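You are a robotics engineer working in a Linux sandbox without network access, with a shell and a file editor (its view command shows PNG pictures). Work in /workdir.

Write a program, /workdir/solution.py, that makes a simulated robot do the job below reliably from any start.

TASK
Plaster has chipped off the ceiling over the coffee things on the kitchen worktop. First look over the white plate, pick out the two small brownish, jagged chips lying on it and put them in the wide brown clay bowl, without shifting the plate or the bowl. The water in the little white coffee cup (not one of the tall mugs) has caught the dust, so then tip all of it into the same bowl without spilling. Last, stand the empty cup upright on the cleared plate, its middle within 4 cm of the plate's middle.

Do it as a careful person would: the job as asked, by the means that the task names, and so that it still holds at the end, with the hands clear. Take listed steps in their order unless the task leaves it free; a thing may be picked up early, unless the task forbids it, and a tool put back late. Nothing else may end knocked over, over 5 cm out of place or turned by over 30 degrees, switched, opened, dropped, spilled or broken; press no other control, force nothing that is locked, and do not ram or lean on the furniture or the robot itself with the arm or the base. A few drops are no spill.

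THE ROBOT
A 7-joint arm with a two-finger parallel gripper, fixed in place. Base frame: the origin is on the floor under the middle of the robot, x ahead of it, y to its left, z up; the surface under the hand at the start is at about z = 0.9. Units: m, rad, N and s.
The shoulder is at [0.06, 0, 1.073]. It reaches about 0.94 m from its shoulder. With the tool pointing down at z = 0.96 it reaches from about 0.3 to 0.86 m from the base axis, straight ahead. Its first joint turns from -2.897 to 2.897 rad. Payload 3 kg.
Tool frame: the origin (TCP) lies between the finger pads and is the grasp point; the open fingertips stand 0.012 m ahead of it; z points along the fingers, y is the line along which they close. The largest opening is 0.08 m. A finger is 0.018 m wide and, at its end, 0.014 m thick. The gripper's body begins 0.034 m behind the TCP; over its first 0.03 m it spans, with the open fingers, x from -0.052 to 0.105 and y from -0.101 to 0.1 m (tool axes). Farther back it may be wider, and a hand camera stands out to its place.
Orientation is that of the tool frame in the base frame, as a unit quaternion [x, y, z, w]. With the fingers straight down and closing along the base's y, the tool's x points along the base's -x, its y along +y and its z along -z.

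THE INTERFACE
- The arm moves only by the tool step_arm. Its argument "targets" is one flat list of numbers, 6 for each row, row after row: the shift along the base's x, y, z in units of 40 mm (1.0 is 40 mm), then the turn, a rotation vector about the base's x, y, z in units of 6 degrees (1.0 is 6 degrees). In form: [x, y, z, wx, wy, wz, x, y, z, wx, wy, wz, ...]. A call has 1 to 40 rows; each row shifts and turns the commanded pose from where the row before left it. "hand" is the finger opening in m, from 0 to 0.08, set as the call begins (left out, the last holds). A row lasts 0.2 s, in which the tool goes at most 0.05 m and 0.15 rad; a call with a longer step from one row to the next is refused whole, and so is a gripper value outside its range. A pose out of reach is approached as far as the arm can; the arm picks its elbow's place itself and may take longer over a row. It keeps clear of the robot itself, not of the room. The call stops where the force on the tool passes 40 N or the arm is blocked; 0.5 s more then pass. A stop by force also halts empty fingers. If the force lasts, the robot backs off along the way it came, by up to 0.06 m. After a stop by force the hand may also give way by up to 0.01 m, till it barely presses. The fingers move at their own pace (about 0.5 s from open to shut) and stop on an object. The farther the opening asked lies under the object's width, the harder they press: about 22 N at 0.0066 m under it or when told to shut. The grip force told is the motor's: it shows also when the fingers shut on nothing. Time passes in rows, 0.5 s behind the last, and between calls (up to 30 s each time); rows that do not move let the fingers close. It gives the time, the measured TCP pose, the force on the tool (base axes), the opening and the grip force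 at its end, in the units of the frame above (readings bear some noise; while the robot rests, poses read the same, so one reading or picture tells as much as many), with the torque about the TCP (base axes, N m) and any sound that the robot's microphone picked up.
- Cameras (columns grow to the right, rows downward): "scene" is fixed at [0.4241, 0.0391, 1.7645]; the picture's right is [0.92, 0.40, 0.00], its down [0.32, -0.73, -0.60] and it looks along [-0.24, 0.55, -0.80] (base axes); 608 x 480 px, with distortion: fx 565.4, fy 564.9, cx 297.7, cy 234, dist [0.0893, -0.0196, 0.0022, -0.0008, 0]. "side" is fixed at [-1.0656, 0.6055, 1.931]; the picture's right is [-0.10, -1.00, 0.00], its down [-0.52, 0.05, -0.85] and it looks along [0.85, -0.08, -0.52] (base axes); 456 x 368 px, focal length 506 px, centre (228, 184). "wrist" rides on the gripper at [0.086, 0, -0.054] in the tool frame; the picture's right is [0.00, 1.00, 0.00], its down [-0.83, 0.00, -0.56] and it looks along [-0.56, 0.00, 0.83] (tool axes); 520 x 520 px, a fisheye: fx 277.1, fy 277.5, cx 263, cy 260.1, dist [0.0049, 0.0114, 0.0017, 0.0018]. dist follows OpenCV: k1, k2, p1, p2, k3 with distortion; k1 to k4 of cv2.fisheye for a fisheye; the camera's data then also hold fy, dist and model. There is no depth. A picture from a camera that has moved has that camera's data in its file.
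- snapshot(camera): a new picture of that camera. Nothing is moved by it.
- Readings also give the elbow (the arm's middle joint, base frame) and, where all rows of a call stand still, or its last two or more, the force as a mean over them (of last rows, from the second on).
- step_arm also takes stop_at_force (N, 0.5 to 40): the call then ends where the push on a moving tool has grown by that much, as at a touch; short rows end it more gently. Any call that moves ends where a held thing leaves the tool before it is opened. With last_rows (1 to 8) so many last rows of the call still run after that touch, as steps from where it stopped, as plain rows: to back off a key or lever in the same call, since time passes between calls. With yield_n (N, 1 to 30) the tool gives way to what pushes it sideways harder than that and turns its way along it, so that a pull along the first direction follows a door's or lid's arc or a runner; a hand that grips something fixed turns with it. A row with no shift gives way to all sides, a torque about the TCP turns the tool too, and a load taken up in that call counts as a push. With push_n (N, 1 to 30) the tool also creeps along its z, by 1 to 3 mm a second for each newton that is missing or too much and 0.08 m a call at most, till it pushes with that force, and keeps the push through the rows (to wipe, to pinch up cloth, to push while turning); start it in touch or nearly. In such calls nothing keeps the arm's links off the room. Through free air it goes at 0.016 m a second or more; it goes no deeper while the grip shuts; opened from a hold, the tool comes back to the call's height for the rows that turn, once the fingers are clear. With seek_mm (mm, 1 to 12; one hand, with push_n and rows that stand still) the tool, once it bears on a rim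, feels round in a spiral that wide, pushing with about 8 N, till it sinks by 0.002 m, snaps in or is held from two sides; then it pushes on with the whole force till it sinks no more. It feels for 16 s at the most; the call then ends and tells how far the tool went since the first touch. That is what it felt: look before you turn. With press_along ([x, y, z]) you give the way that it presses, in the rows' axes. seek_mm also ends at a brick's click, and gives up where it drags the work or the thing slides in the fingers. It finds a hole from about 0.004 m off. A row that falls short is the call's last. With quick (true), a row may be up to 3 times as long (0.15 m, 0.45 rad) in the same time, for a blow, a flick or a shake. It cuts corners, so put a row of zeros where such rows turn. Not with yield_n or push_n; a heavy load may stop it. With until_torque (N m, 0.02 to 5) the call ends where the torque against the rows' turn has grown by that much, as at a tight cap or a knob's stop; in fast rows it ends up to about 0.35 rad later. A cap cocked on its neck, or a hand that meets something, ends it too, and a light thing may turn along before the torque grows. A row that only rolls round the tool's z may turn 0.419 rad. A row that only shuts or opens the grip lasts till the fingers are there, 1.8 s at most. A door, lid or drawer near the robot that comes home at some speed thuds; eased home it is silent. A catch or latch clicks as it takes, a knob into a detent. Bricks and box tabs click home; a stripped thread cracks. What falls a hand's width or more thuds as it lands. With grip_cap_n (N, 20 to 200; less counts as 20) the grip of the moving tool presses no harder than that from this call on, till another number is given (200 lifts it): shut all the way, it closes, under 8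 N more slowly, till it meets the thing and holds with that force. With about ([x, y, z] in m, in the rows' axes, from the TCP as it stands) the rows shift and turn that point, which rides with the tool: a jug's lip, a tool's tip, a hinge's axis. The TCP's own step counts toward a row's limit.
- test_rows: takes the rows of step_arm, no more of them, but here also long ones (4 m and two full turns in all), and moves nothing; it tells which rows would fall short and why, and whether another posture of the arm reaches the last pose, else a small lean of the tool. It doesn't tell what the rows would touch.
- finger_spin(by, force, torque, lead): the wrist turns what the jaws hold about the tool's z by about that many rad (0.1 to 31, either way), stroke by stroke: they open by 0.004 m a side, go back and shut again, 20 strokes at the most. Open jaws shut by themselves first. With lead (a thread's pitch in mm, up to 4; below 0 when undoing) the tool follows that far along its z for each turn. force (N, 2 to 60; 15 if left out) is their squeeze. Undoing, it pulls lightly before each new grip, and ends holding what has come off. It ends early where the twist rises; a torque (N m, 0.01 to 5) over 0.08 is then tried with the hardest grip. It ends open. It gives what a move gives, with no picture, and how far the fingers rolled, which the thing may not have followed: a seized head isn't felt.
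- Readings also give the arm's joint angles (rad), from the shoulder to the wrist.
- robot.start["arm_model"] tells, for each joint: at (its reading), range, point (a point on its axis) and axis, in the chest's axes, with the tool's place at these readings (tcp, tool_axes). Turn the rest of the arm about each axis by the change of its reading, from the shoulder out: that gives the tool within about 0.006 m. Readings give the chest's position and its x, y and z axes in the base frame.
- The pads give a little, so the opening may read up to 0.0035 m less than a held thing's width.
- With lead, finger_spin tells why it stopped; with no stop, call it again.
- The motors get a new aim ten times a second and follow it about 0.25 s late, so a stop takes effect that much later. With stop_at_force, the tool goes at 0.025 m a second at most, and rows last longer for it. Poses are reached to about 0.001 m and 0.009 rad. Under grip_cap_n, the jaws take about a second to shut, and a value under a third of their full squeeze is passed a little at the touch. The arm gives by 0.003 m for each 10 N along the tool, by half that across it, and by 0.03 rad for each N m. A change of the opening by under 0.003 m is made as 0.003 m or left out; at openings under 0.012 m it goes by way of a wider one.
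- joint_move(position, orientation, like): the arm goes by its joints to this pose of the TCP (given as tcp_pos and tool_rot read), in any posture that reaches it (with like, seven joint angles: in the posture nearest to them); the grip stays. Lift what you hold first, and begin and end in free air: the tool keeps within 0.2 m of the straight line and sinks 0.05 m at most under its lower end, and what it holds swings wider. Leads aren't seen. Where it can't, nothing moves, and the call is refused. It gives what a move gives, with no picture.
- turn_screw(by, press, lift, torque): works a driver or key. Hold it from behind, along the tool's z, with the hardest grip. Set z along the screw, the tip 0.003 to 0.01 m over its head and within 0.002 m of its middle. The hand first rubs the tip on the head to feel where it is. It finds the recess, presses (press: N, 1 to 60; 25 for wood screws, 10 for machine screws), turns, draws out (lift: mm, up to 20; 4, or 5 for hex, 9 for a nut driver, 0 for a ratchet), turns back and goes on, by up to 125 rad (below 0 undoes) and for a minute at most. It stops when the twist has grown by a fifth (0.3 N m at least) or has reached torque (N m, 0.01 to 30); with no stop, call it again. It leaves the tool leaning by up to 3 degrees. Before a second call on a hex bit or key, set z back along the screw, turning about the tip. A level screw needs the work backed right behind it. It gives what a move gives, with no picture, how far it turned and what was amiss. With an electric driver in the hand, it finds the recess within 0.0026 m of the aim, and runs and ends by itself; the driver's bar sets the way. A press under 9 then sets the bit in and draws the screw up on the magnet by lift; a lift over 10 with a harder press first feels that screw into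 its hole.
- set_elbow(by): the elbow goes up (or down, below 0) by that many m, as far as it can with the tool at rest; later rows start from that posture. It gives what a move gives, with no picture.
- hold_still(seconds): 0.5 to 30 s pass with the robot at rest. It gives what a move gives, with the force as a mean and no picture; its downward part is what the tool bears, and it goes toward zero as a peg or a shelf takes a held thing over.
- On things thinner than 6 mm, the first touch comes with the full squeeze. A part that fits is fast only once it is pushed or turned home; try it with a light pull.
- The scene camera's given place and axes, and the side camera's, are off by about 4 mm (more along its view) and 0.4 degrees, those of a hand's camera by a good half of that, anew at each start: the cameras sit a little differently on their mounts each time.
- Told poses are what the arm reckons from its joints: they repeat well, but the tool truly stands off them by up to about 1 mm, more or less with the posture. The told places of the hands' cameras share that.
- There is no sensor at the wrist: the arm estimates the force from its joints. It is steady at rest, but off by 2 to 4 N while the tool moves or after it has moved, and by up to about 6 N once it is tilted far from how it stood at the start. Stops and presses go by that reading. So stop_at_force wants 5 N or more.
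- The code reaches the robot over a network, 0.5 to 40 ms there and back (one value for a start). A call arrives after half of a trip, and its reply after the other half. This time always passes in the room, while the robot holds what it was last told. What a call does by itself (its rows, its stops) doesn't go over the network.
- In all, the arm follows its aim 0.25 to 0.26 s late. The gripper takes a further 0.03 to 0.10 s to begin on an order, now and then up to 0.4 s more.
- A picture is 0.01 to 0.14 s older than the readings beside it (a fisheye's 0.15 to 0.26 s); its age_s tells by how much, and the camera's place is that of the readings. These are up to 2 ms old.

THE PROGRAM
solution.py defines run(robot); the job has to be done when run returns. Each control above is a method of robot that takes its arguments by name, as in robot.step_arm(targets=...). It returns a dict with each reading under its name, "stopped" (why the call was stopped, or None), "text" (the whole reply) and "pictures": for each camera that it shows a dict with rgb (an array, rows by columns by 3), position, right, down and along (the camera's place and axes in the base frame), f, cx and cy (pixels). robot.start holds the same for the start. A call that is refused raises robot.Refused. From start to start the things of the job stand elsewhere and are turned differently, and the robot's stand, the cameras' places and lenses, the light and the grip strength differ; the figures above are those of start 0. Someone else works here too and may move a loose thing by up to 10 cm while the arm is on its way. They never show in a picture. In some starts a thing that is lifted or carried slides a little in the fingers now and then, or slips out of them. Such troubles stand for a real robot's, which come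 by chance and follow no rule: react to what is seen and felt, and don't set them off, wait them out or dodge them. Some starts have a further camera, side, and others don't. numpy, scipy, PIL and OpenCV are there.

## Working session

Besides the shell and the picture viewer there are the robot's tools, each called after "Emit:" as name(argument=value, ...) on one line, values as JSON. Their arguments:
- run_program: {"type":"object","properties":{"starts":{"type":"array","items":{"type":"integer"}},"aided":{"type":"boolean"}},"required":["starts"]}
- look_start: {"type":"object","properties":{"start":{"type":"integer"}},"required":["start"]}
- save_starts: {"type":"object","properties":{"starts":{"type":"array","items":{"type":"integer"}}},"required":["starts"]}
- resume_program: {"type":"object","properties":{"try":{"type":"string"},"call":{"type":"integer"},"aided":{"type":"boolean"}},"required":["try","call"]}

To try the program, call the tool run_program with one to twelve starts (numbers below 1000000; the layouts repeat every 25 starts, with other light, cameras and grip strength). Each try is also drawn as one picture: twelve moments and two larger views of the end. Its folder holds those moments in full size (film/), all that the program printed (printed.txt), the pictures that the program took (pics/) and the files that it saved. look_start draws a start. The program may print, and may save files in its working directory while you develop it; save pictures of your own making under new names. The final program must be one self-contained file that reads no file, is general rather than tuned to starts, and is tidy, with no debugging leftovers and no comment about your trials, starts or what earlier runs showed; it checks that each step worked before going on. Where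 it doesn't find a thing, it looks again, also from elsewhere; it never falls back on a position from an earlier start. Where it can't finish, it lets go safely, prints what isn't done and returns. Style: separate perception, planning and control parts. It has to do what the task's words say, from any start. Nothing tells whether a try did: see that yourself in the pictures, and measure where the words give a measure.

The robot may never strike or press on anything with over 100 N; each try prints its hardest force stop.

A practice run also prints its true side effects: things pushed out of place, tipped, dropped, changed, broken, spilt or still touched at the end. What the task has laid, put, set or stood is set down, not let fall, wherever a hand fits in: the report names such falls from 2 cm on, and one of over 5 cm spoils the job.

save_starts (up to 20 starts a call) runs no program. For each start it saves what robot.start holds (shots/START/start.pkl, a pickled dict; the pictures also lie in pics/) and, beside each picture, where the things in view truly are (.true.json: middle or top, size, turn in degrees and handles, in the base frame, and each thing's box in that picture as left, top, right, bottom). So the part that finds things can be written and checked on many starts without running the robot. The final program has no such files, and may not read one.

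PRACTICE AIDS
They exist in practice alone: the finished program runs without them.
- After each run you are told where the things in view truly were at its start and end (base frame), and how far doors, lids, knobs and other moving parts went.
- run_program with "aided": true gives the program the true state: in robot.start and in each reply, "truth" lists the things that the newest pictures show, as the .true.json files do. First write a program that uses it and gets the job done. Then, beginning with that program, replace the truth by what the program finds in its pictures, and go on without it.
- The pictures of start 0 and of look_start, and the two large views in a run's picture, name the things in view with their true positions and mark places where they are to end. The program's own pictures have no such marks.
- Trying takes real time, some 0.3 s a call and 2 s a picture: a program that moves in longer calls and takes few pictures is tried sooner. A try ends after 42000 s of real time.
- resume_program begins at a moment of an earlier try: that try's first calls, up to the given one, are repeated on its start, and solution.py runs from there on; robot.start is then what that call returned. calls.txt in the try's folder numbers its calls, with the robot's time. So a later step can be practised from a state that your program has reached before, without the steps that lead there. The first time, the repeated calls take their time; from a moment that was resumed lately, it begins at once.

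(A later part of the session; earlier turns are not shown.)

View /tmp/v2.png

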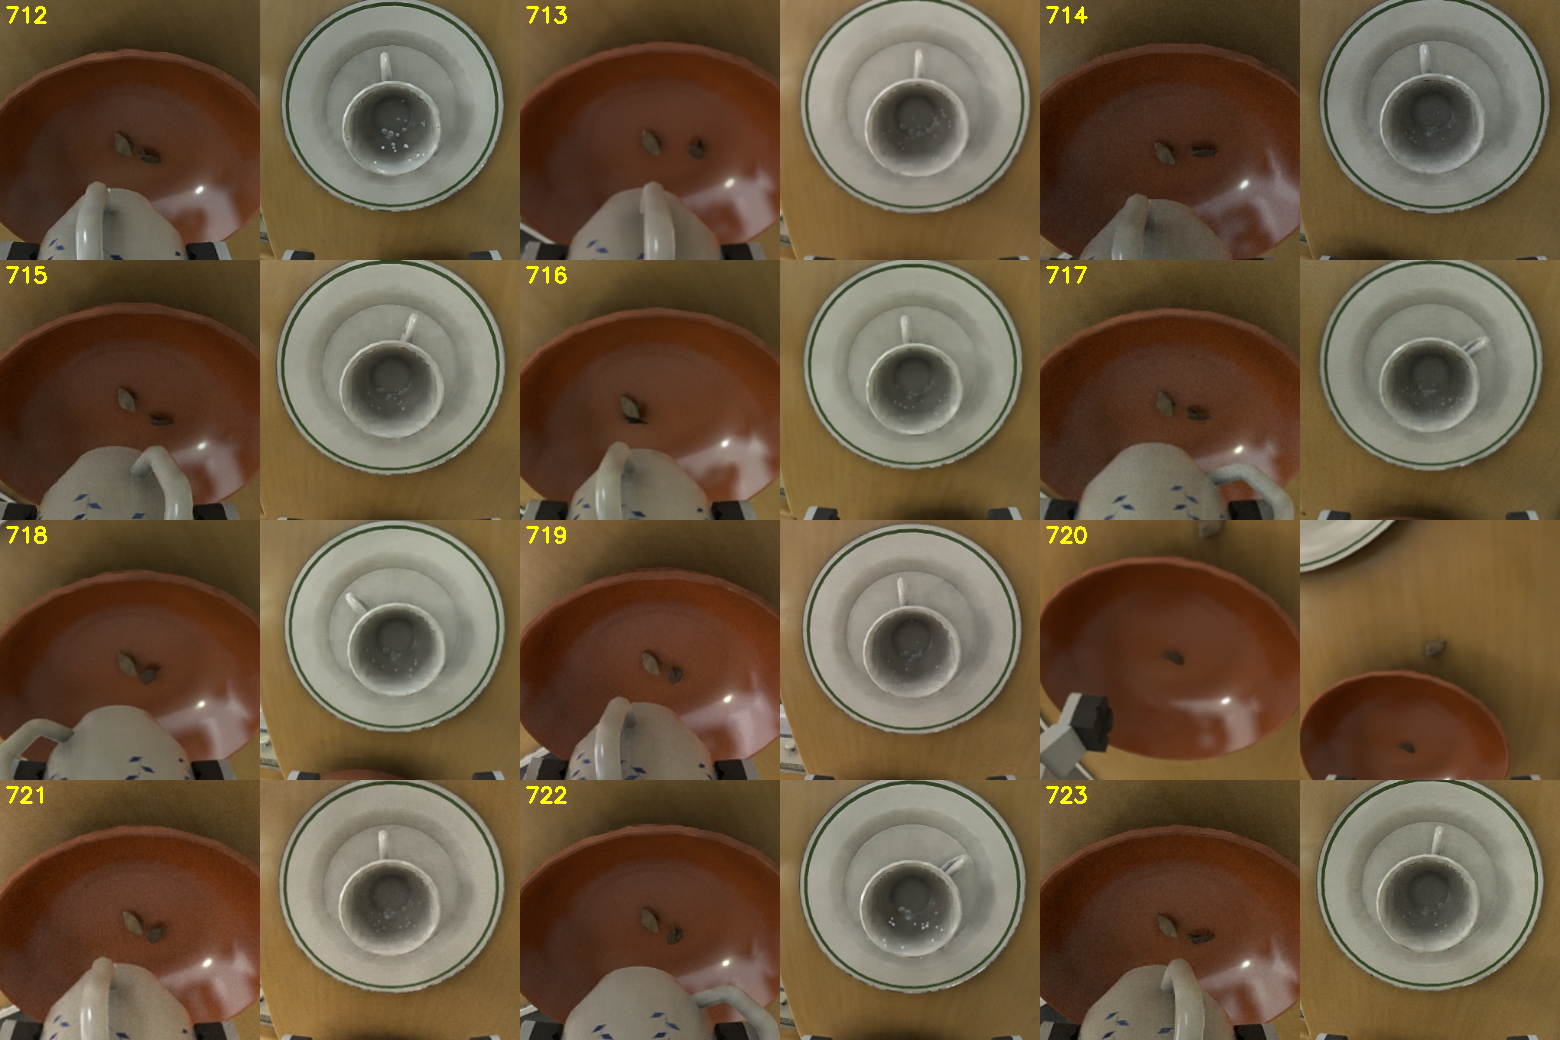

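View /tmp/v3.png

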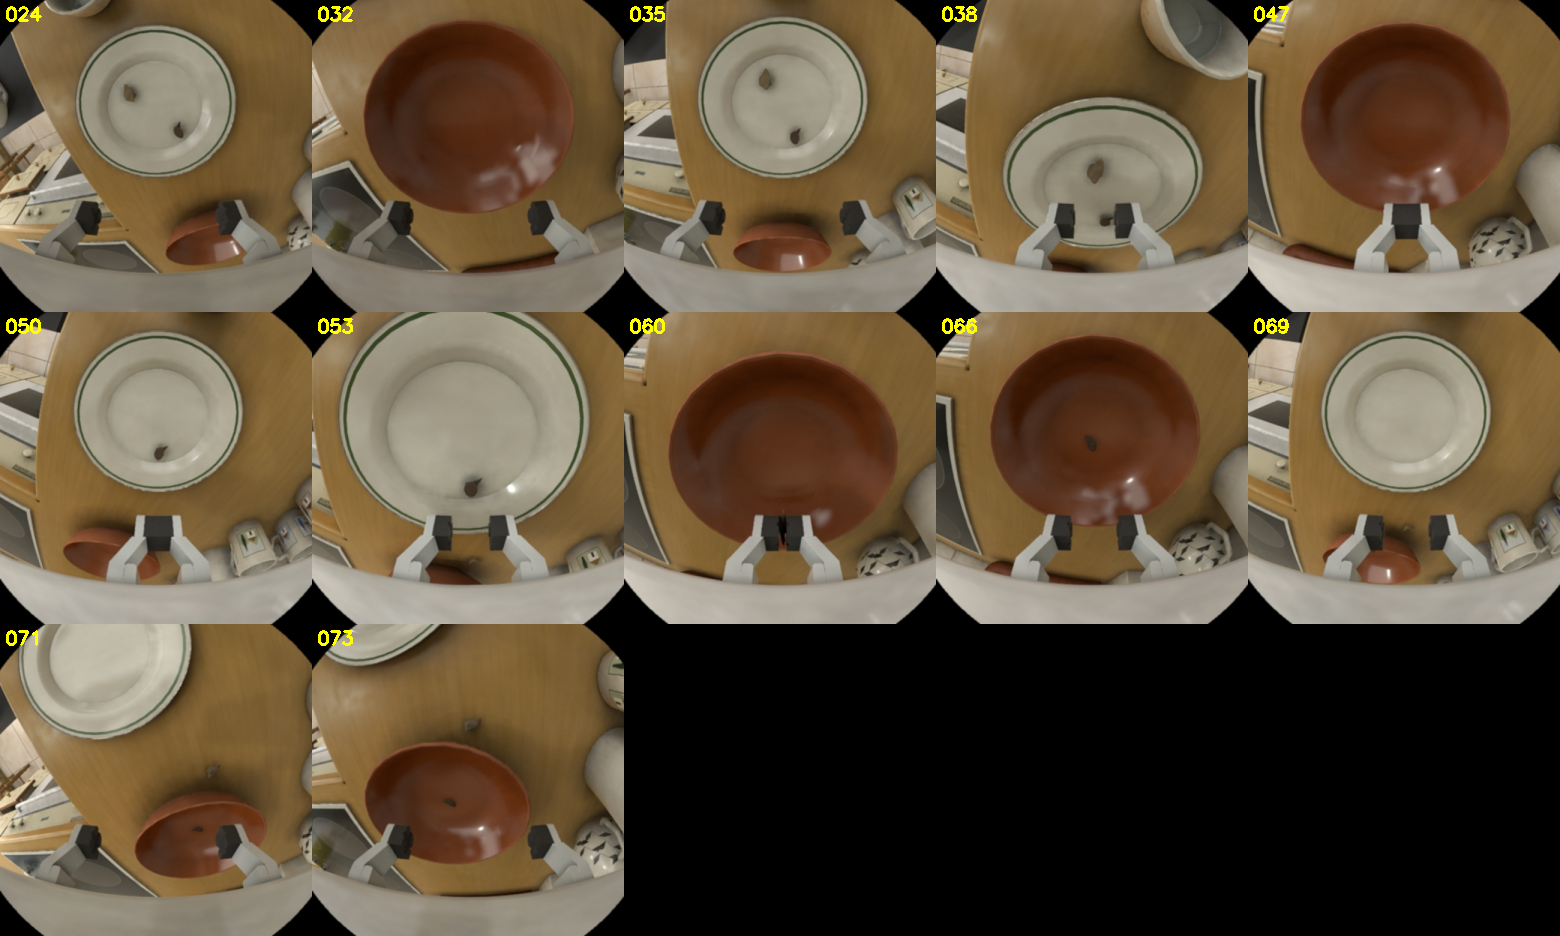

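```bash
cd /workdir && cmp solution.py old/solution_final2.py && echo same && wc -l solution.py src/*.py
```

```text
same
  1223 solution.py
    71 src/a_head.py
   302 src/b_perception.py
   329 src/c_planning.py
   173 src/d_control.py
   382 src/e_job.py
     5 src/f_debug.py
  2485 total
```

```bash
cd /workdir && cat src/c_planning.py && cat src/e_job.py
```

```text
# ------------------------------------------------------------------ planning

TRAVEL = WORKTOP + 0.13             # tool height at which the hand passes over cups, mugs and the bowl
CARRY = BOWL_RIM + 0.045            # and at which a chip clears the bowl's rim, however it hangs
GRIP_DEPTH = 0.022                  # of the finger pads under the cup's rim: as deep as the palm allows
TWISTS = np.radians(np.arange(80, 371, 5))      # hand yaws the last joint allows, counted from the arm's bearing
POUR_TWISTS = np.radians([95, 85, 105, 120, 135, 265, 280, 295, 310])
TILTS = np.radians(np.arange(0, 126, 5))        # of the cup as it pours
ANY_LEAN = (0.0, -0.2, 0.2, -0.4)
HAND_BOXES = np.array([                         # low and high corners in the tool frame, without the fingers
    [[-0.032, -0.102, -0.100], [0.032, 0.102, -0.034]],
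    [[0.060, -0.016, -0.075], [0.105, 0.016, -0.040]],
    [[-0.052, -0.016, -0.064], [-0.030, 0.016, -0.034]],
    [[-0.046, -0.050, -0.160], [0.046, 0.050, -0.100]],
    [[-0.055, -0.090, -0.290], [0.055, 0.090, -0.160]],
])


def bearing(position):
    return azimuth(np.asarray(position)[:2] - SHOULDER[:2])


def hand_pose(position, yaw, lean=0.0, roll=0.0):
    """Fingers down with the camera side toward yaw; a lean lowers the camera side, a roll one finger."""
    return Pose(np.asarray(position, float), Rotation.from_euler("ZXY", [yaw, np.pi + roll, -lean]))


def hand_angles(pose):
    """Yaw, lean and roll of a hand pose, the yaw unwound into the range of the last joint."""
    x, y, z = pose.rotation.as_matrix().T
    seam = bearing(pose.position) + np.pi / 4
    yaw = seam + (azimuth(y) + np.pi / 2 - seam) % (2 * np.pi)
    return np.array([yaw, np.arctan2(-x[2], -z[2]), -np.arcsin(y[2])])


def twist(pose):
    return hand_angles(pose)[0] - bearing(pose.position)


def overhead(pose, z=TRAVEL):
    return Pose(at(pose.position, max(pose.position[2], z)), pose.rotation)


def between(start, goal, shares):
    a, b = (np.r_[pose.position, hand_angles(pose)] for pose in (start, goal))
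    return [hand_pose(point[:3], *point[3:]) for point in a + np.outer(shares, b - a)]


def straight_path(start, goal, stride, turn):
    """Poses from start to goal that begin and end gently, no farther apart than stride (m) and turn (rad)."""
    length = np.linalg.norm(goal.position - start.position)
    angle = np.linalg.norm(hand_angles(goal) - hand_angles(start))
    count = int(np.ceil(1.5 * max(length / stride, angle / turn, 0.5)))
    shares = np.arange(1, count + 1) / count
    return between(start, goal, shares ** 2 * (3 - 2 * shares))


def in_reach(pose):
    """Whether the wrist, 0.207 m behind the tool and 0.088 m beside its axis, is within the arm's span."""
    x, y, z = pose.to_local(SHOULDER)
    return np.hypot(np.hypot(x, y) - 0.088, z + 0.207) < 0.703


def approachable(pose):
    """Whether the arm can hold the pose and come down on it from travel height."""
    return TWISTS[0] - 0.05 <= twist(pose) <= TWISTS[-1] + 0.05 and in_reach(pose) and in_reach(overhead(pose))


def clearance(pose, obstacles):
    """Least distance from the hand and wrist (not the fingers) to the obstacle points."""
    gaps = abs(pose.to_local(obstacles)[:, None] - HAND_BOXES.mean(axis=1)) - np.ptp(HAND_BOXES, axis=1) / 2
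    distance = np.linalg.norm(np.maximum(gaps, 0), axis=2) + np.minimum(gaps.max(axis=2), 0)
    return distance.min(initial=1.0)


def lifted_clear(pose, obstacles, gap):
    """The pose, raised as far as it takes for the hand and wrist to clear the worktop and the obstacles."""
    lowest = pose.to_base([corner for box in HAND_BOXES for corner in product(*box.T)])[:, 2].min()
    pose = pose.shifted(max(WORKTOP + 0.02 + gap - lowest, 0) * UP)
    while clearance(pose, obstacles) < gap:
        pose = pose.shifted(0.001 * UP)
    return pose


def crowding(pose, obstacles, wanted=0.03):
    """Cost of a pose for coming closer to things than wanted."""
    gap = clearance(pose, obstacles)
    return 10 * max(0.0, 1 - gap / wanted) + 30 * (gap < 0.001)


def effort(now, pose):
    """Cost of a pose for the turn that it takes and for bringing the last joint near an end."""
    cramp = max(0.0, abs(twist(pose) - TWISTS.mean()) - np.radians(110))
    return 0.3 * abs(hand_angles(pose)[0] - hand_angles(now)[0]) + 3 * cramp


def cheapest(options):
    """The plans of (cost, plan) pairs, the cheapest first."""
    return [plan for _, plan in sorted(options, key=lambda option: option[0])]


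class Layout:
    """Where things were last seen."""

    def __init__(self):
        self.place = {}
        self.others = np.empty((0, 3))

    def ground(self, points):
        """Height of the plate, or of the worktop beside it, under the points."""
        radius = apart(points, self.place["plate"])
        return np.where(radius < PLATE_RADIUS, WELL_FLOOR + PLATE_SLOPE * np.maximum(radius - WELL_RADIUS, 0), WORKTOP)

    def standing(self, vessel):
        """The vessel with its rim as high as it is at its place."""
        if vessel.name == "cup" and "cup" in self.place:
            return replace(vessel, rim=float(self.ground(self.place["cup"])) + CUP_HEIGHT)
        return vessel

    def add_others(self, points):
        """Keep the points that belong to none of the job's vessels, as columns down to the worktop."""
        for name, radius in (("plate", PLATE_RADIUS), ("bowl", BOWL_RADIUS), ("cup", HANDLE_REACH)):
            points = points[apart(points, self.place[name]) > radius + 0.02]
        columns = np.concatenate([points - UP * drop for drop in np.arange(0, 0.2, 0.024)])
        self.others = np.unique(columns[columns[:, 2] > WORKTOP + 0.02].round(3), axis=0)

    def rim(self, vessel):
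        """Points round the top of a vessel, and wherever the cup's handle may be."""
        place, z = self.place[vessel.name], self.standing(vessel).rim
        points = circle(place, vessel.edges[0][0] + 0.002, z)
        return np.concatenate([points, circle(place, HANDLE_REACH, z - 0.004)]) if vessel is CUP else points

    def obstacles(self, without=()):
        vessels = [vessel for vessel in (PLATE, BOWL, CUP) if vessel.name in self.place and vessel not in without]
        return np.concatenate([self.others, *map(self.rim, vessels)])


def facing_out(degrees, radius, z, lean=0.0):
    """The hand at that bearing and distance from the shoulder, with its camera on the inner side."""
    out = np.radians(degrees)
    return hand_pose(at(SHOULDER[:2] + radius * heading(out), z), out + np.pi, lean)


def plan_lookouts(near, lean=0.3):
    """Viewpoints high up, close to the robot and clear of its mast; the nearest to a place is first."""
    poses = [facing_out(degrees, 0.42, WORKTOP + 0.33, lean) for degrees in (75, 45, 15, -15)]
    return cheapest((apart(pose.position, near), pose) for pose in poses)


def plan_round_mast():
    """Waypoints that free a forearm caught behind the robot's mast: out round it, and back inside it."""
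    outside, inside = [(-17, 0.48), (8, 0.5), (33, 0.45)], [(turn, 0.15) for turn in (33, 0, -33, -66)]
    return [facing_out(MAST_BEARING + turn, radius, UNDER_MAST_HEAD) for turn, radius in outside + inside]


def plan_survey(centre):
    """Viewpoints in a cross on the robot's side of the centre, looking outward; the middle one is last."""
    out = bearing(centre)
    middle = at(centre - 0.09 * heading(out), WORKTOP + 0.32)
    side, rise = at(0.07 * heading(out + np.pi / 2), 0.0), at(0.03 * heading(out), 0.04)
    return [hand_pose(middle + shift, out + np.pi, np.radians(25)) for shift in (side, rise, -side, -rise, 0)]


def plan_plate_views(plate):
    """Two looks at the plate with the hand turned half round between them."""
    yaws = bearing(plate) + np.radians([270, 90])
    return [hand_pose(at(plate - 0.03 * heading(yaw), TRAVEL + 0.01), yaw) for yaw in yaws]


def plan_route(now, goal, layout):
    """Waypoints to the goal: none, unless the hand has to do its turning over the plate for lack of room."""
    def room(route):
        poses = [pose for leg in zip([now, *route], route) for pose in between(*leg, np.linspace(0.1, 0.9, 9))]
        return min(0.02, *(clearance(pose, layout.others) for pose in poses))

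    middle = at(layout.place["plate"], goal.position[2])
    over_plate = [hand_pose(middle, bearing(middle) + twist(pose), *hand_angles(pose)[1:]) for pose in (now, goal)]
    return max([goal], [*over_plate, goal], key=room)


def plan_over(target, z, now, obstacles, ahead=0.0, leans=ANY_LEAN):
    """Poses with a target that far ahead of the fingers on the camera side, best first."""
    for lean in leans:
        options = []
        for yaw in bearing(target) + TWISTS:
            pose = hand_pose(at(target - ahead * heading(yaw), z), yaw, lean)
            if approachable(pose):
                options.append((crowding(pose, obstacles) + effort(now, pose), pose))
        if options:
            return cheapest(options)
    return []


def plan_sweep(layout):
    """Viewpoints that show the worktop all round the plate and the bowl."""
    plate, bowl = layout.place["plate"], layout.place["bowl"]
    views = [hand_pose(at(place, TRAVEL), bearing(place) + np.radians(turn))
             for place in ((plate + bowl) / 2, plate, bowl - 0.04 * heading(bearing(bowl))) for turn in (100, 190, 280)]
    return [pose for pose in views if approachable(pose) and clearance(pose, layout.others) > 0.02]


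def fingertips(opening):
    """Corners of the fingers' ends in the tool frame."""
    corners = product((-0.009, 0.009), (-1, 1), (0, 0.013))
    return np.array([(x, side * (opening / 2 + y), FINGERTIP) for x, side, y in corners])


def grounded(place, yaw, lean, opening, layout):
    """The hand with the middle of its fingertips over a place and their lowest corner on the ground."""
    pose = hand_pose(at(place, 0.0), yaw, lean)
    pose = pose.shifted(-pose.rotation.apply([0, 0, FINGERTIP]))
    tips = pose.to_base(fingertips(opening))
    return pose.shifted((layout.ground(tips) - tips[:, 2]).max() * UP)


def treads_on(chips, pose, opening):
    """Whether the fingers would come down on one of these chips, or shut on it."""
    outlines = (abs(pose.to_local(at(chip.outline, pose.position[2]))) for chip in chips)
    return any(((points[:, 0] < 0.013) & (points[:, 1] < opening / 2 + 0.018)).any() for points in outlines)


def level_pinches(pinches, chip, neighbours, now, layout):
    """Of (misfit, pose, opening) triples, those with room and the fingertips on level ground, as (pose, opening)."""
    obstacles, options = layout.obstacles(), []
    for misfit, pose, opening in pinches:
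        uneven = np.ptp(layout.ground(np.vstack([pose.to_base(fingertips(opening))[:, :2], chip.centre])))
        if uneven < 0.0006 and approachable(pose) and clearance(pose, obstacles) > 0.001:
            misfit += 4 * (opening + uneven) + treads_on(neighbours, pose, opening)
            options.append((1000 * misfit + crowding(pose, obstacles, 0.012) + effort(now, pose), (pose, opening)))
    return cheapest(options)


def plan_narrow_pinches(chip, neighbours, margin, now, layout):
    """Pinches across the chip's narrow side. Where the palm needs room, the hand leans away."""
    placings, pinches = ((0.0, 0.0), (-0.003, 0.0), (0.003, 0.0), (0.004, -0.2), (0.005, -0.38)), []
    for yaw, (shift, lean) in product(bearing(chip.centre) + TWISTS, placings):
        across = heading(yaw - np.pi / 2)
        spread = (chip.outline - chip.centre) @ across
        centre = chip.centre + across * (spread.max() + spread.min()) / 2 + shift * heading(yaw)
        opening = np.ptp(spread) + margin
        pinches.append((0.3 * abs(shift) + 0.02 * abs(lean), grounded(centre, yaw, lean, opening, layout), opening))
    return level_pinches(pinches, chip, neighbours, now, layout)


def plan_long_pinches(chip, neighbours, now, layout):
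    """Pinches from the point of the chip's spur to its other end."""
    point, end = chip.ends
    opening = apart(point, end) + 0.011
    poses = [grounded((point + end) / 2, azimuth(end - point) + turn, 0.0, opening, layout)
             for turn in (-np.pi / 2, np.pi / 2)]
    pinches = [(0.0, pose, opening) for pose in poses if not treads_on(neighbours, pose, opening)]
    return level_pinches(pinches, chip, neighbours, now, layout)


def plan_rakes(chip, neighbours, now, layout):
    """Paths on which the shut fingers sweep a chip from the outer part of the plate to its flat middle."""
    outward, obstacles, options = chip.centre - layout.place["plate"], layout.obstacles(), []
    if not 0.018 < np.linalg.norm(outward) < PLATE_RADIUS:
        return []
    for turn, (facing, lean) in product((0, -0.25, 0.25, -0.5, 0.5), ((0, -0.25), (np.pi, 0.25))):
        back = azimuth(outward) + turn
        behind = ((chip.outline - chip.centre) @ heading(back)).max() + 0.02
        places = chip.centre + np.outer(np.arange(behind, 0.03 - outward @ heading(back), -0.003), heading(back))
        path = [grounded(place, back + facing, lean, 0.0, layout) for place in places]
        path = [overhead(pose, max(later.position[2] for later in path[k:])) for k, pose in enumerate(path)]
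        if all(approachable(pose) and clearance(pose, obstacles) > 0.003 for pose in path):
            tightest = max(crowding(pose, obstacles, 0.012) for pose in path)
            misfit = 10 * abs(turn) + 30 * treads_on(neighbours, path[0], 0.0)
            options.append((misfit + tightest + effort(now, path[0]), path))
    return cheapest(options)


def plan_release(lying, opening, now, layout):
    """Poses with the fingers deep in the bowl, beside the chips lying there, and the palm just clear of its rim."""
    bowl = layout.place["bowl"]
    spots = bowl + grid((0, 0), 0.018, 0.006).reshape(-1, 2)
    room = np.min([apart(spots, chip.centre) for chip in lying] + [np.full(len(spots), 0.03)], axis=0)
    stretch = np.maximum(apart(spots, SHOULDER) - 0.755, 0)
    for spot in cheapest(zip(0.3 * apart(spots, bowl) + stretch - room, spots)):
        for pose in plan_over(spot, BOWL_RIM - 0.032, now, layout.obstacles(without=(BOWL,)))[:1]:
            if apart(pose.to_base(fingertips(opening)), bowl).max() < BOWL_BASE:
                return [lifted_clear(pose, layout.rim(BOWL), 0.0035)]
    return []


def plan_cup_grasps(handle, now, layout):
    """Grasps across the cup from above, the handle clear of the fingers and of the lip that will pour."""
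    place = at(layout.place["cup"], layout.standing(CUP).rim - GRIP_DEPTH)
    obstacles, options = layout.obstacles(without=(CUP,)), []
    for yaw, lean in product(bearing(place) + TWISTS, (12, 6, 0)):
        off = np.degrees(abs(wrap(handle - yaw)))
        pose = hand_pose(place, yaw, np.radians(lean))
        if (off < 52 or 128 < off < 150) and approachable(pose):
            tips = pose.to_base(list(product((-0.012, 0.012), (-0.057, 0.057), (FINGERTIP,))))
            snag = (tips[:, 2] < layout.ground(tips) + 0.004).any()
< truncated lines 298-407 >
...essel.name} is nowhere to be seen")

    def sight(self, picture, vessel):
        """Note the exact place of a vessel from a close picture; tells whether it shows."""
        rim = measure(picture, self.layout.standing(vessel), self.layout.place[vessel.name])
        if rim is not None:
            self.layout.place[vessel.name] = rim[0]
        return rim is not None

    def still_there(self, vessel, tolerance, place):
        return self.sight(self.arm.picture(), vessel) and apart(self.layout.place[vessel.name], place) < tolerance

    def look_at(self, vessel, ahead, **options):
        """Bring the hand over a vessel until a picture shows it there; gives that picture."""
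        missed = []
        for _ in range(6):
            aim = self.layout.place[vessel.name]
            leans = (self.cup_lean,) if self.has_cup else ANY_LEAN
            poses = plan_over(aim, TRAVEL, self.arm.pose, self.layout.others, ahead, leans)
            self.travel(first(poses, f"the {vessel.name} is out of reach"), **options)
            picture = self.arm.picture()
            if not self.sight(picture, vessel):
                self.search(vessel, refuted=missed)
                missed.append(aim)
            elif apart(self.layout.place[vessel.name], aim) < 0.025:
                return picture
        raise Trouble(f"the {vessel.name} doesn't show from close by")

    def survey(self):
        """Find the vessels, map what else stands around, and calibrate the hand camera on the plate."""
        self.get_ready()
        views = []
        for pose in plan_survey(self.search(PLATE)):
            self.arm.move(pose)
            views.append(self.arm.picture())
        for vessel in (PLATE, BOWL, CUP):
            self.search(vessel)
        self.layout.add_others(standing_things(views[-1], views[:-1], self.layout.place["plate"]))
        for _ in range(3):
            pair = []
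            for pose in plan_plate_views(self.layout.place["plate"]):
                self.arm.move(pose)
                pair.append(self.arm.picture())
            offset = camera_offset(pair, self.layout.place["plate"])
            if offset is not None:
                log('offset', offset)
                self.sight(pair[1], PLATE)
                self.plain = plate_colour(pair[1], self.layout.place["plate"])
                self.arm.camera_offset = offset
                return
            self.search(PLATE)
        raise Trouble("the plate doesn't show from close by")

    # The chips

    def plate_pictures(self):
        """Close pictures of the plate from ever more sides."""
        yield self.look_at(PLATE, 0.03)
        for view in plan_plate_views(self.layout.place["plate"]):
            self.travel(view)
            picture = self.arm.picture()
            yield picture if self.sight(picture, PLATE) else self.look_at(PLATE, 0.03)

    def chips_on_plate(self):
        """The chips on the plate, from its middle outward, a propped one later; none only if it is seen bare."""
        for picture in self.plate_pictures():
            plate = self.layout.place["plate"]
            chips = find_chips(picture, self.plain, plate, PLATE_RADIUS, WELL_FLOOR)
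            if chips or is_bare(picture, self.plain, plate):
                return sorted(chips, key=lambda chip: apart(chip.centre, plate) + 0.015 * bool(chip.ends))
        raise Trouble("crumbs too small to pick up lie on the plate")

    def chips_in_bowl(self):
        picture = self.look_at(BOWL, 0.015)
        return find_chips(picture, self.plain, self.layout.place["bowl"], 0.07, BOWL_FLOOR)

    def chips_on_worktop(self, centre, radius, least_wood):
        picture = self.arm.picture()
        return [chip for chip in find_chips(picture, self.plain, centre, radius, WORKTOP)
                if wood_around(picture, self.plain, chip.centre) > least_wood
                and apart(self.layout.others, chip.centre).min(initial=1.0) > 0.03]

    def stray_chips(self):
        """A chip that has come to lie on the worktop; it has to show again from right above."""
        for view in plan_sweep(self.layout):
            self.travel(view, hand=FULL_OPENING)
            for chip in self.chips_on_worktop(view.position, 0.22, 0.55):
                for pose in plan_over(chip.centre, TRAVEL, self.arm.pose, self.layout.others, 0.04)[:1]:
                    self.travel(pose)
                    chips = self.chips_on_worktop(chip.centre, 0.01, 0.4)
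                    log('EVENT stray', chip.centre, [c.centre for c in chips])
                    if chips:
                        return chips
        return []

    def reach_for(self, chip, pose, opening):
        """Bring the open fingers to just above a pose by a chip; tells whether the chip still lies there.

        From so low down a chip may show as a mere sliver.
        """
        self.travel(overhead(pose), hand=opening)
        self.arm.move(pose.shifted(0.04 * UP))
        floor = float(self.layout.ground(chip.centre))
        return bool(find_chips(self.arm.picture(), self.plain, chip.centre, 0.006, floor, least_area=15e-6))

    def rake(self, chip, path):
        """Feel the shut fingers down behind a chip, and sweep them along just over the plate."""
        log('EVENT rake', chip.centre, np.degrees(hand_angles(path[0])), len(path))
        if self.reach_for(chip, path[0], 0.05):
            self.arm.open(0.0)
            over_plate = apart(path[0].position, self.layout.place["plate"]) < PLATE_RADIUS
            height = max(self.arm.lower(path[0], overshoot=0.004 if over_plate else -0.0015), -0.0005) + 0.001
            log('sweep', over_plate, round(height * 1000, 1))
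            self.arm.follow([pose.shifted(height * UP) for pose in path[:1] * 2 + path], stop_at_force=12)

    def pick_chip(self, chip, neighbours, misses):
        """Pinch a chip, or first rake it to where the fingers can stand beside it; tells whether it is held.

        A propped chip rolls on edge in a narrow pinch, and so thin a thing gets the full squeeze.
        Hard jaws therefore take it by its ends.
        """
        margin = max(0.012, 0.024 - chip.width) + 0.002 * (misses % 3)
        narrow = plan_narrow_pinches(chip, neighbours, margin, self.arm.pose, self.layout)
        if self.arm.hard_jaws and chip.ends and misses < 6:
            fitting = plan_long_pinches(chip, neighbours, self.arm.pose, self.layout)
        else:
            fitting = [(pose, opening) for pose, opening in narrow[:1] if opening <= chip.width + margin + 0.0015]
        if not fitting:
            for path in plan_rakes(chip, neighbours, self.arm.pose, self.layout):
                self.rake(chip, path)
                return False
        grasp, opening = first(fitting + narrow, "a chip lies out of reach")
        log('chip', chip.centre, 'twist', np.degrees(twist(grasp)), 'angles', np.degrees(hand_angles(grasp)), 'open', opening, 'z', grasp.position[2], 'gap', clearance(grasp, self.layout.obstacles()))
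        standing = self.reach_for(chip, grasp, opening) and self.arm.lower(grasp, overshoot=0.004) < 0.002
        log('touch', round((self.arm.pose.position[2] - grasp.position[2]) * 1000, 1))
        if standing and self.arm.pinch(CHIP_FORCE, 0.001):
            self.arm.rise(CARRY)
            return True
        log('EVENT chip missed')
        return False

    def lay_chip(self, lying):
        """Lower the held chip into the bowl as far as the hand fits, and let go."""
        for _ in range(4):
            bowl = self.layout.place["bowl"]
            goal = first(plan_release(lying, self.release, self.arm.pose, self.layout), "the bowl is out of reach")
            log('release', goal.position, np.degrees(hand_angles(goal)))
            self.travel(overhead(goal, CARRY))
            if self.still_there(BOWL, 0.01, bowl) and self.arm.lower(goal, creep=0.016) < 0.016:
                self.arm.open(self.release)
                return
            log('EVENT release put off')
            lying = self.chips_in_bowl()
        raise Trouble("the hand doesn't get into the bowl")

    def clear_plate(self):
        """Move chips until the plate is bare and the bowl has them all."""
        self.arm.try_jaws(CHIP_FORCE)
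        misses = laid = 0
        for _ in range(16):
            lying, chips = self.chips_in_bowl(), self.chips_on_plate()
            log('in bowl', len(lying), 'on plate', [(c.centre, bool(c.ends)) for c in chips])
            if not chips and len(lying) < CHIPS:
                chips = self.stray_chips()
            if not chips:
                # Two chips that touch show as one.
                if len(lying) >= CHIPS or lying and laid >= CHIPS and not self.arm.heard_crash:
                    return
                raise Trouble("a chip has broken" if self.arm.heard_crash else "a chip is nowhere to be seen")
            chip = chips.pop(misses // 2 % len(chips))
            try:
                if self.pick_chip(chip, chips, misses):
                    self.lay_chip(lying)
                    misses, laid = 0, laid + 1
                else:
                    misses += 1
            except Slipped:
                print("A chip slipped out of the fingers.")
                log('EVENT chip slipped', self.arm.pose.position)
        raise Trouble("a chip can't be picked up")

    # The cup

    def pick_cup(self, picture):
        """Grip the cup that the picture shows and lift it; tells whether it is held."""
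        handle = find_handle(picture, self.layout.place["cup"], self.layout.standing(CUP).rim)
        grasp = first(plan_cup_grasps(handle, self.arm.pose, self.layout), "the cup is out of reach")
        log('handle', np.degrees(handle), 'grasp', np.degrees(hand_angles(grasp)), 'twist', np.degrees(twist(grasp)), 'gap', clearance(grasp, self.layout.obstacles(without=(CUP,))))
        self.travel(overhead(grasp))
        self.arm.move(grasp.shifted(0.05 * UP))
        if not self.still_there(CUP, 0.005, grasp.position):
            log('EVENT cup not there')
            return False
        if self.arm.lower(grasp) < 0.004 and self.arm.grip(CUP_FORCE, 0.05):
            self.cup_lean = hand_angles(self.arm.pose)[1]
            self.arm.rise()
            return True
        log('EVENT cup missed')
        self.arm.open(FULL_OPENING)
        return False

    def pour(self, fussy):
        """Tip the held cup out over the bowl. If fussy, give up on a grip that has slid; tells whether it poured."""
        for _ in range(4):
            paths = plan_pours(self.cup_lean, self.layout)
            bowl = self.layout.place["bowl"]
            if fussy and self.arm.has_slid:
                log('EVENT cup slid')
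                return False
            self.travel(overhead(first(paths, "the bowl is out of reach")[0]))
            if not self.still_there(BOWL, 0.012, bowl):
                log('EVENT bowl not there')
                self.look_at(BOWL, 0.03)
                continue
            path = first(list(filter(self.arm.can_follow, paths)), "the arm can't tip the cup over the bowl")
            log('pour twist', np.degrees(twist(path[0])), [p is path for p in paths].index(True), min(clearance(p, self.layout.obstacles(without=(CUP, BOWL))) for p in path))
            self.travel(overhead(path[0]))
            self.arm.move(path[0], gently=True)
            if fussy and self.arm.has_slid:
                log('EVENT cup slid')
                return False
            if self.arm.tip(path, seconds=3):
                self.pours += 1
                return True
            log('EVENT pour put off')
        raise Trouble("the arm can't tip the cup over the bowl")

    def set_down(self, goal):
        """Feel the held thing down at the goal, though it may hang lower by now, and let go."""
        height = self.arm.lower(goal, overshoot=0.012, creep=0.028)
        log('set down', round(height * 1000, 1))
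        self.arm.open(self.release)

    def put_back(self):
        grasp = self.arm.hold.grasp
        self.travel(overhead(grasp))
        self.set_down(grasp)

    def stand_cup(self):
        """Set the held cup down in the middle of the plate."""
        for _ in range(4):
            self.look_at(PLATE, 0.04)
            poses = plan_over(self.layout.place["plate"], WELL_FLOOR + CUP_HEIGHT - GRIP_DEPTH, self.arm.pose,
                              self.layout.obstacles(without=(CUP,)), leans=(self.cup_lean,))
            goal = first(poses, "the plate is out of reach")
            self.travel(overhead(goal))
            self.arm.move(goal.shifted(0.05 * UP), gently=True)
            if self.still_there(PLATE, 0.012, goal.position):
                self.layout.place["cup"] = goal.position[:2]
                self.set_down(goal)
                return
            log('EVENT plate not there')
        raise Trouble("the plate doesn't stay in place")

    def empty_cup(self):
        """Handle the cup until it is seen standing empty on the plate."""
        for attempt in range(8):
            self.cup_lean = None
            picture = self.look_at(CUP, 0.05, hand=FULL_OPENING)
            cup = self.layout.place["cup"]
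            wet = shows_water(picture, cup, self.layout.standing(CUP).rim) or self.pours == 0
            log('water', wet, 'off plate', apart(cup, self.layout.place["plate"]))
            if not wet and apart(cup, self.layout.place["plate"]) < 0.025:
                return
            if wet and self.pours >= 3:
                raise Trouble("the cup still seems to hold water")
            try:
                if not self.pick_cup(picture):
                    continue
                if not wet or self.pour(fussy=attempt < 4):
                    self.stand_cup()
                else:
                    self.put_back()
            except Slipped:
                print("The cup slipped out of the fingers" + (", and water may be spilt." if wet else "."))
                log('EVENT cup slipped')
                self.layout.place["cup"] = self.arm.pose.position[:2]
                self.arm.open(FULL_OPENING)
        raise Trouble("the cup doesn't come to stand empty on the plate")

    # Finishing

    def withdraw(self):
        """Put back what is still held, and take the hand away."""
        if self.arm.hold:
            self.put_back()
        self.stand_back(plan_lookouts(self.arm.pose.position)[0])


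def run(robot):
    job = Job(robot)
    steps = [(job.survey, "looking over the worktop"),
             (job.clear_plate, "putting the chips in the bowl"),
             (job.empty_cup, "emptying the cup and standing it on the plate")]
    try:
        while steps:
            steps[0][0]()
            steps.pop(0)
    except (Trouble, robot.Refused) as trouble:
        print(f"Stopped: {trouble}. Not done: {', '.join(name for _, name in steps)}.")
    log('bowl', not steps and job.look_at(BOWL, 0.015) and '')
    try:
        job.withdraw()
    except (Trouble, robot.Refused) as trouble:
        print(f"The hand isn't clear: {trouble}.")
```

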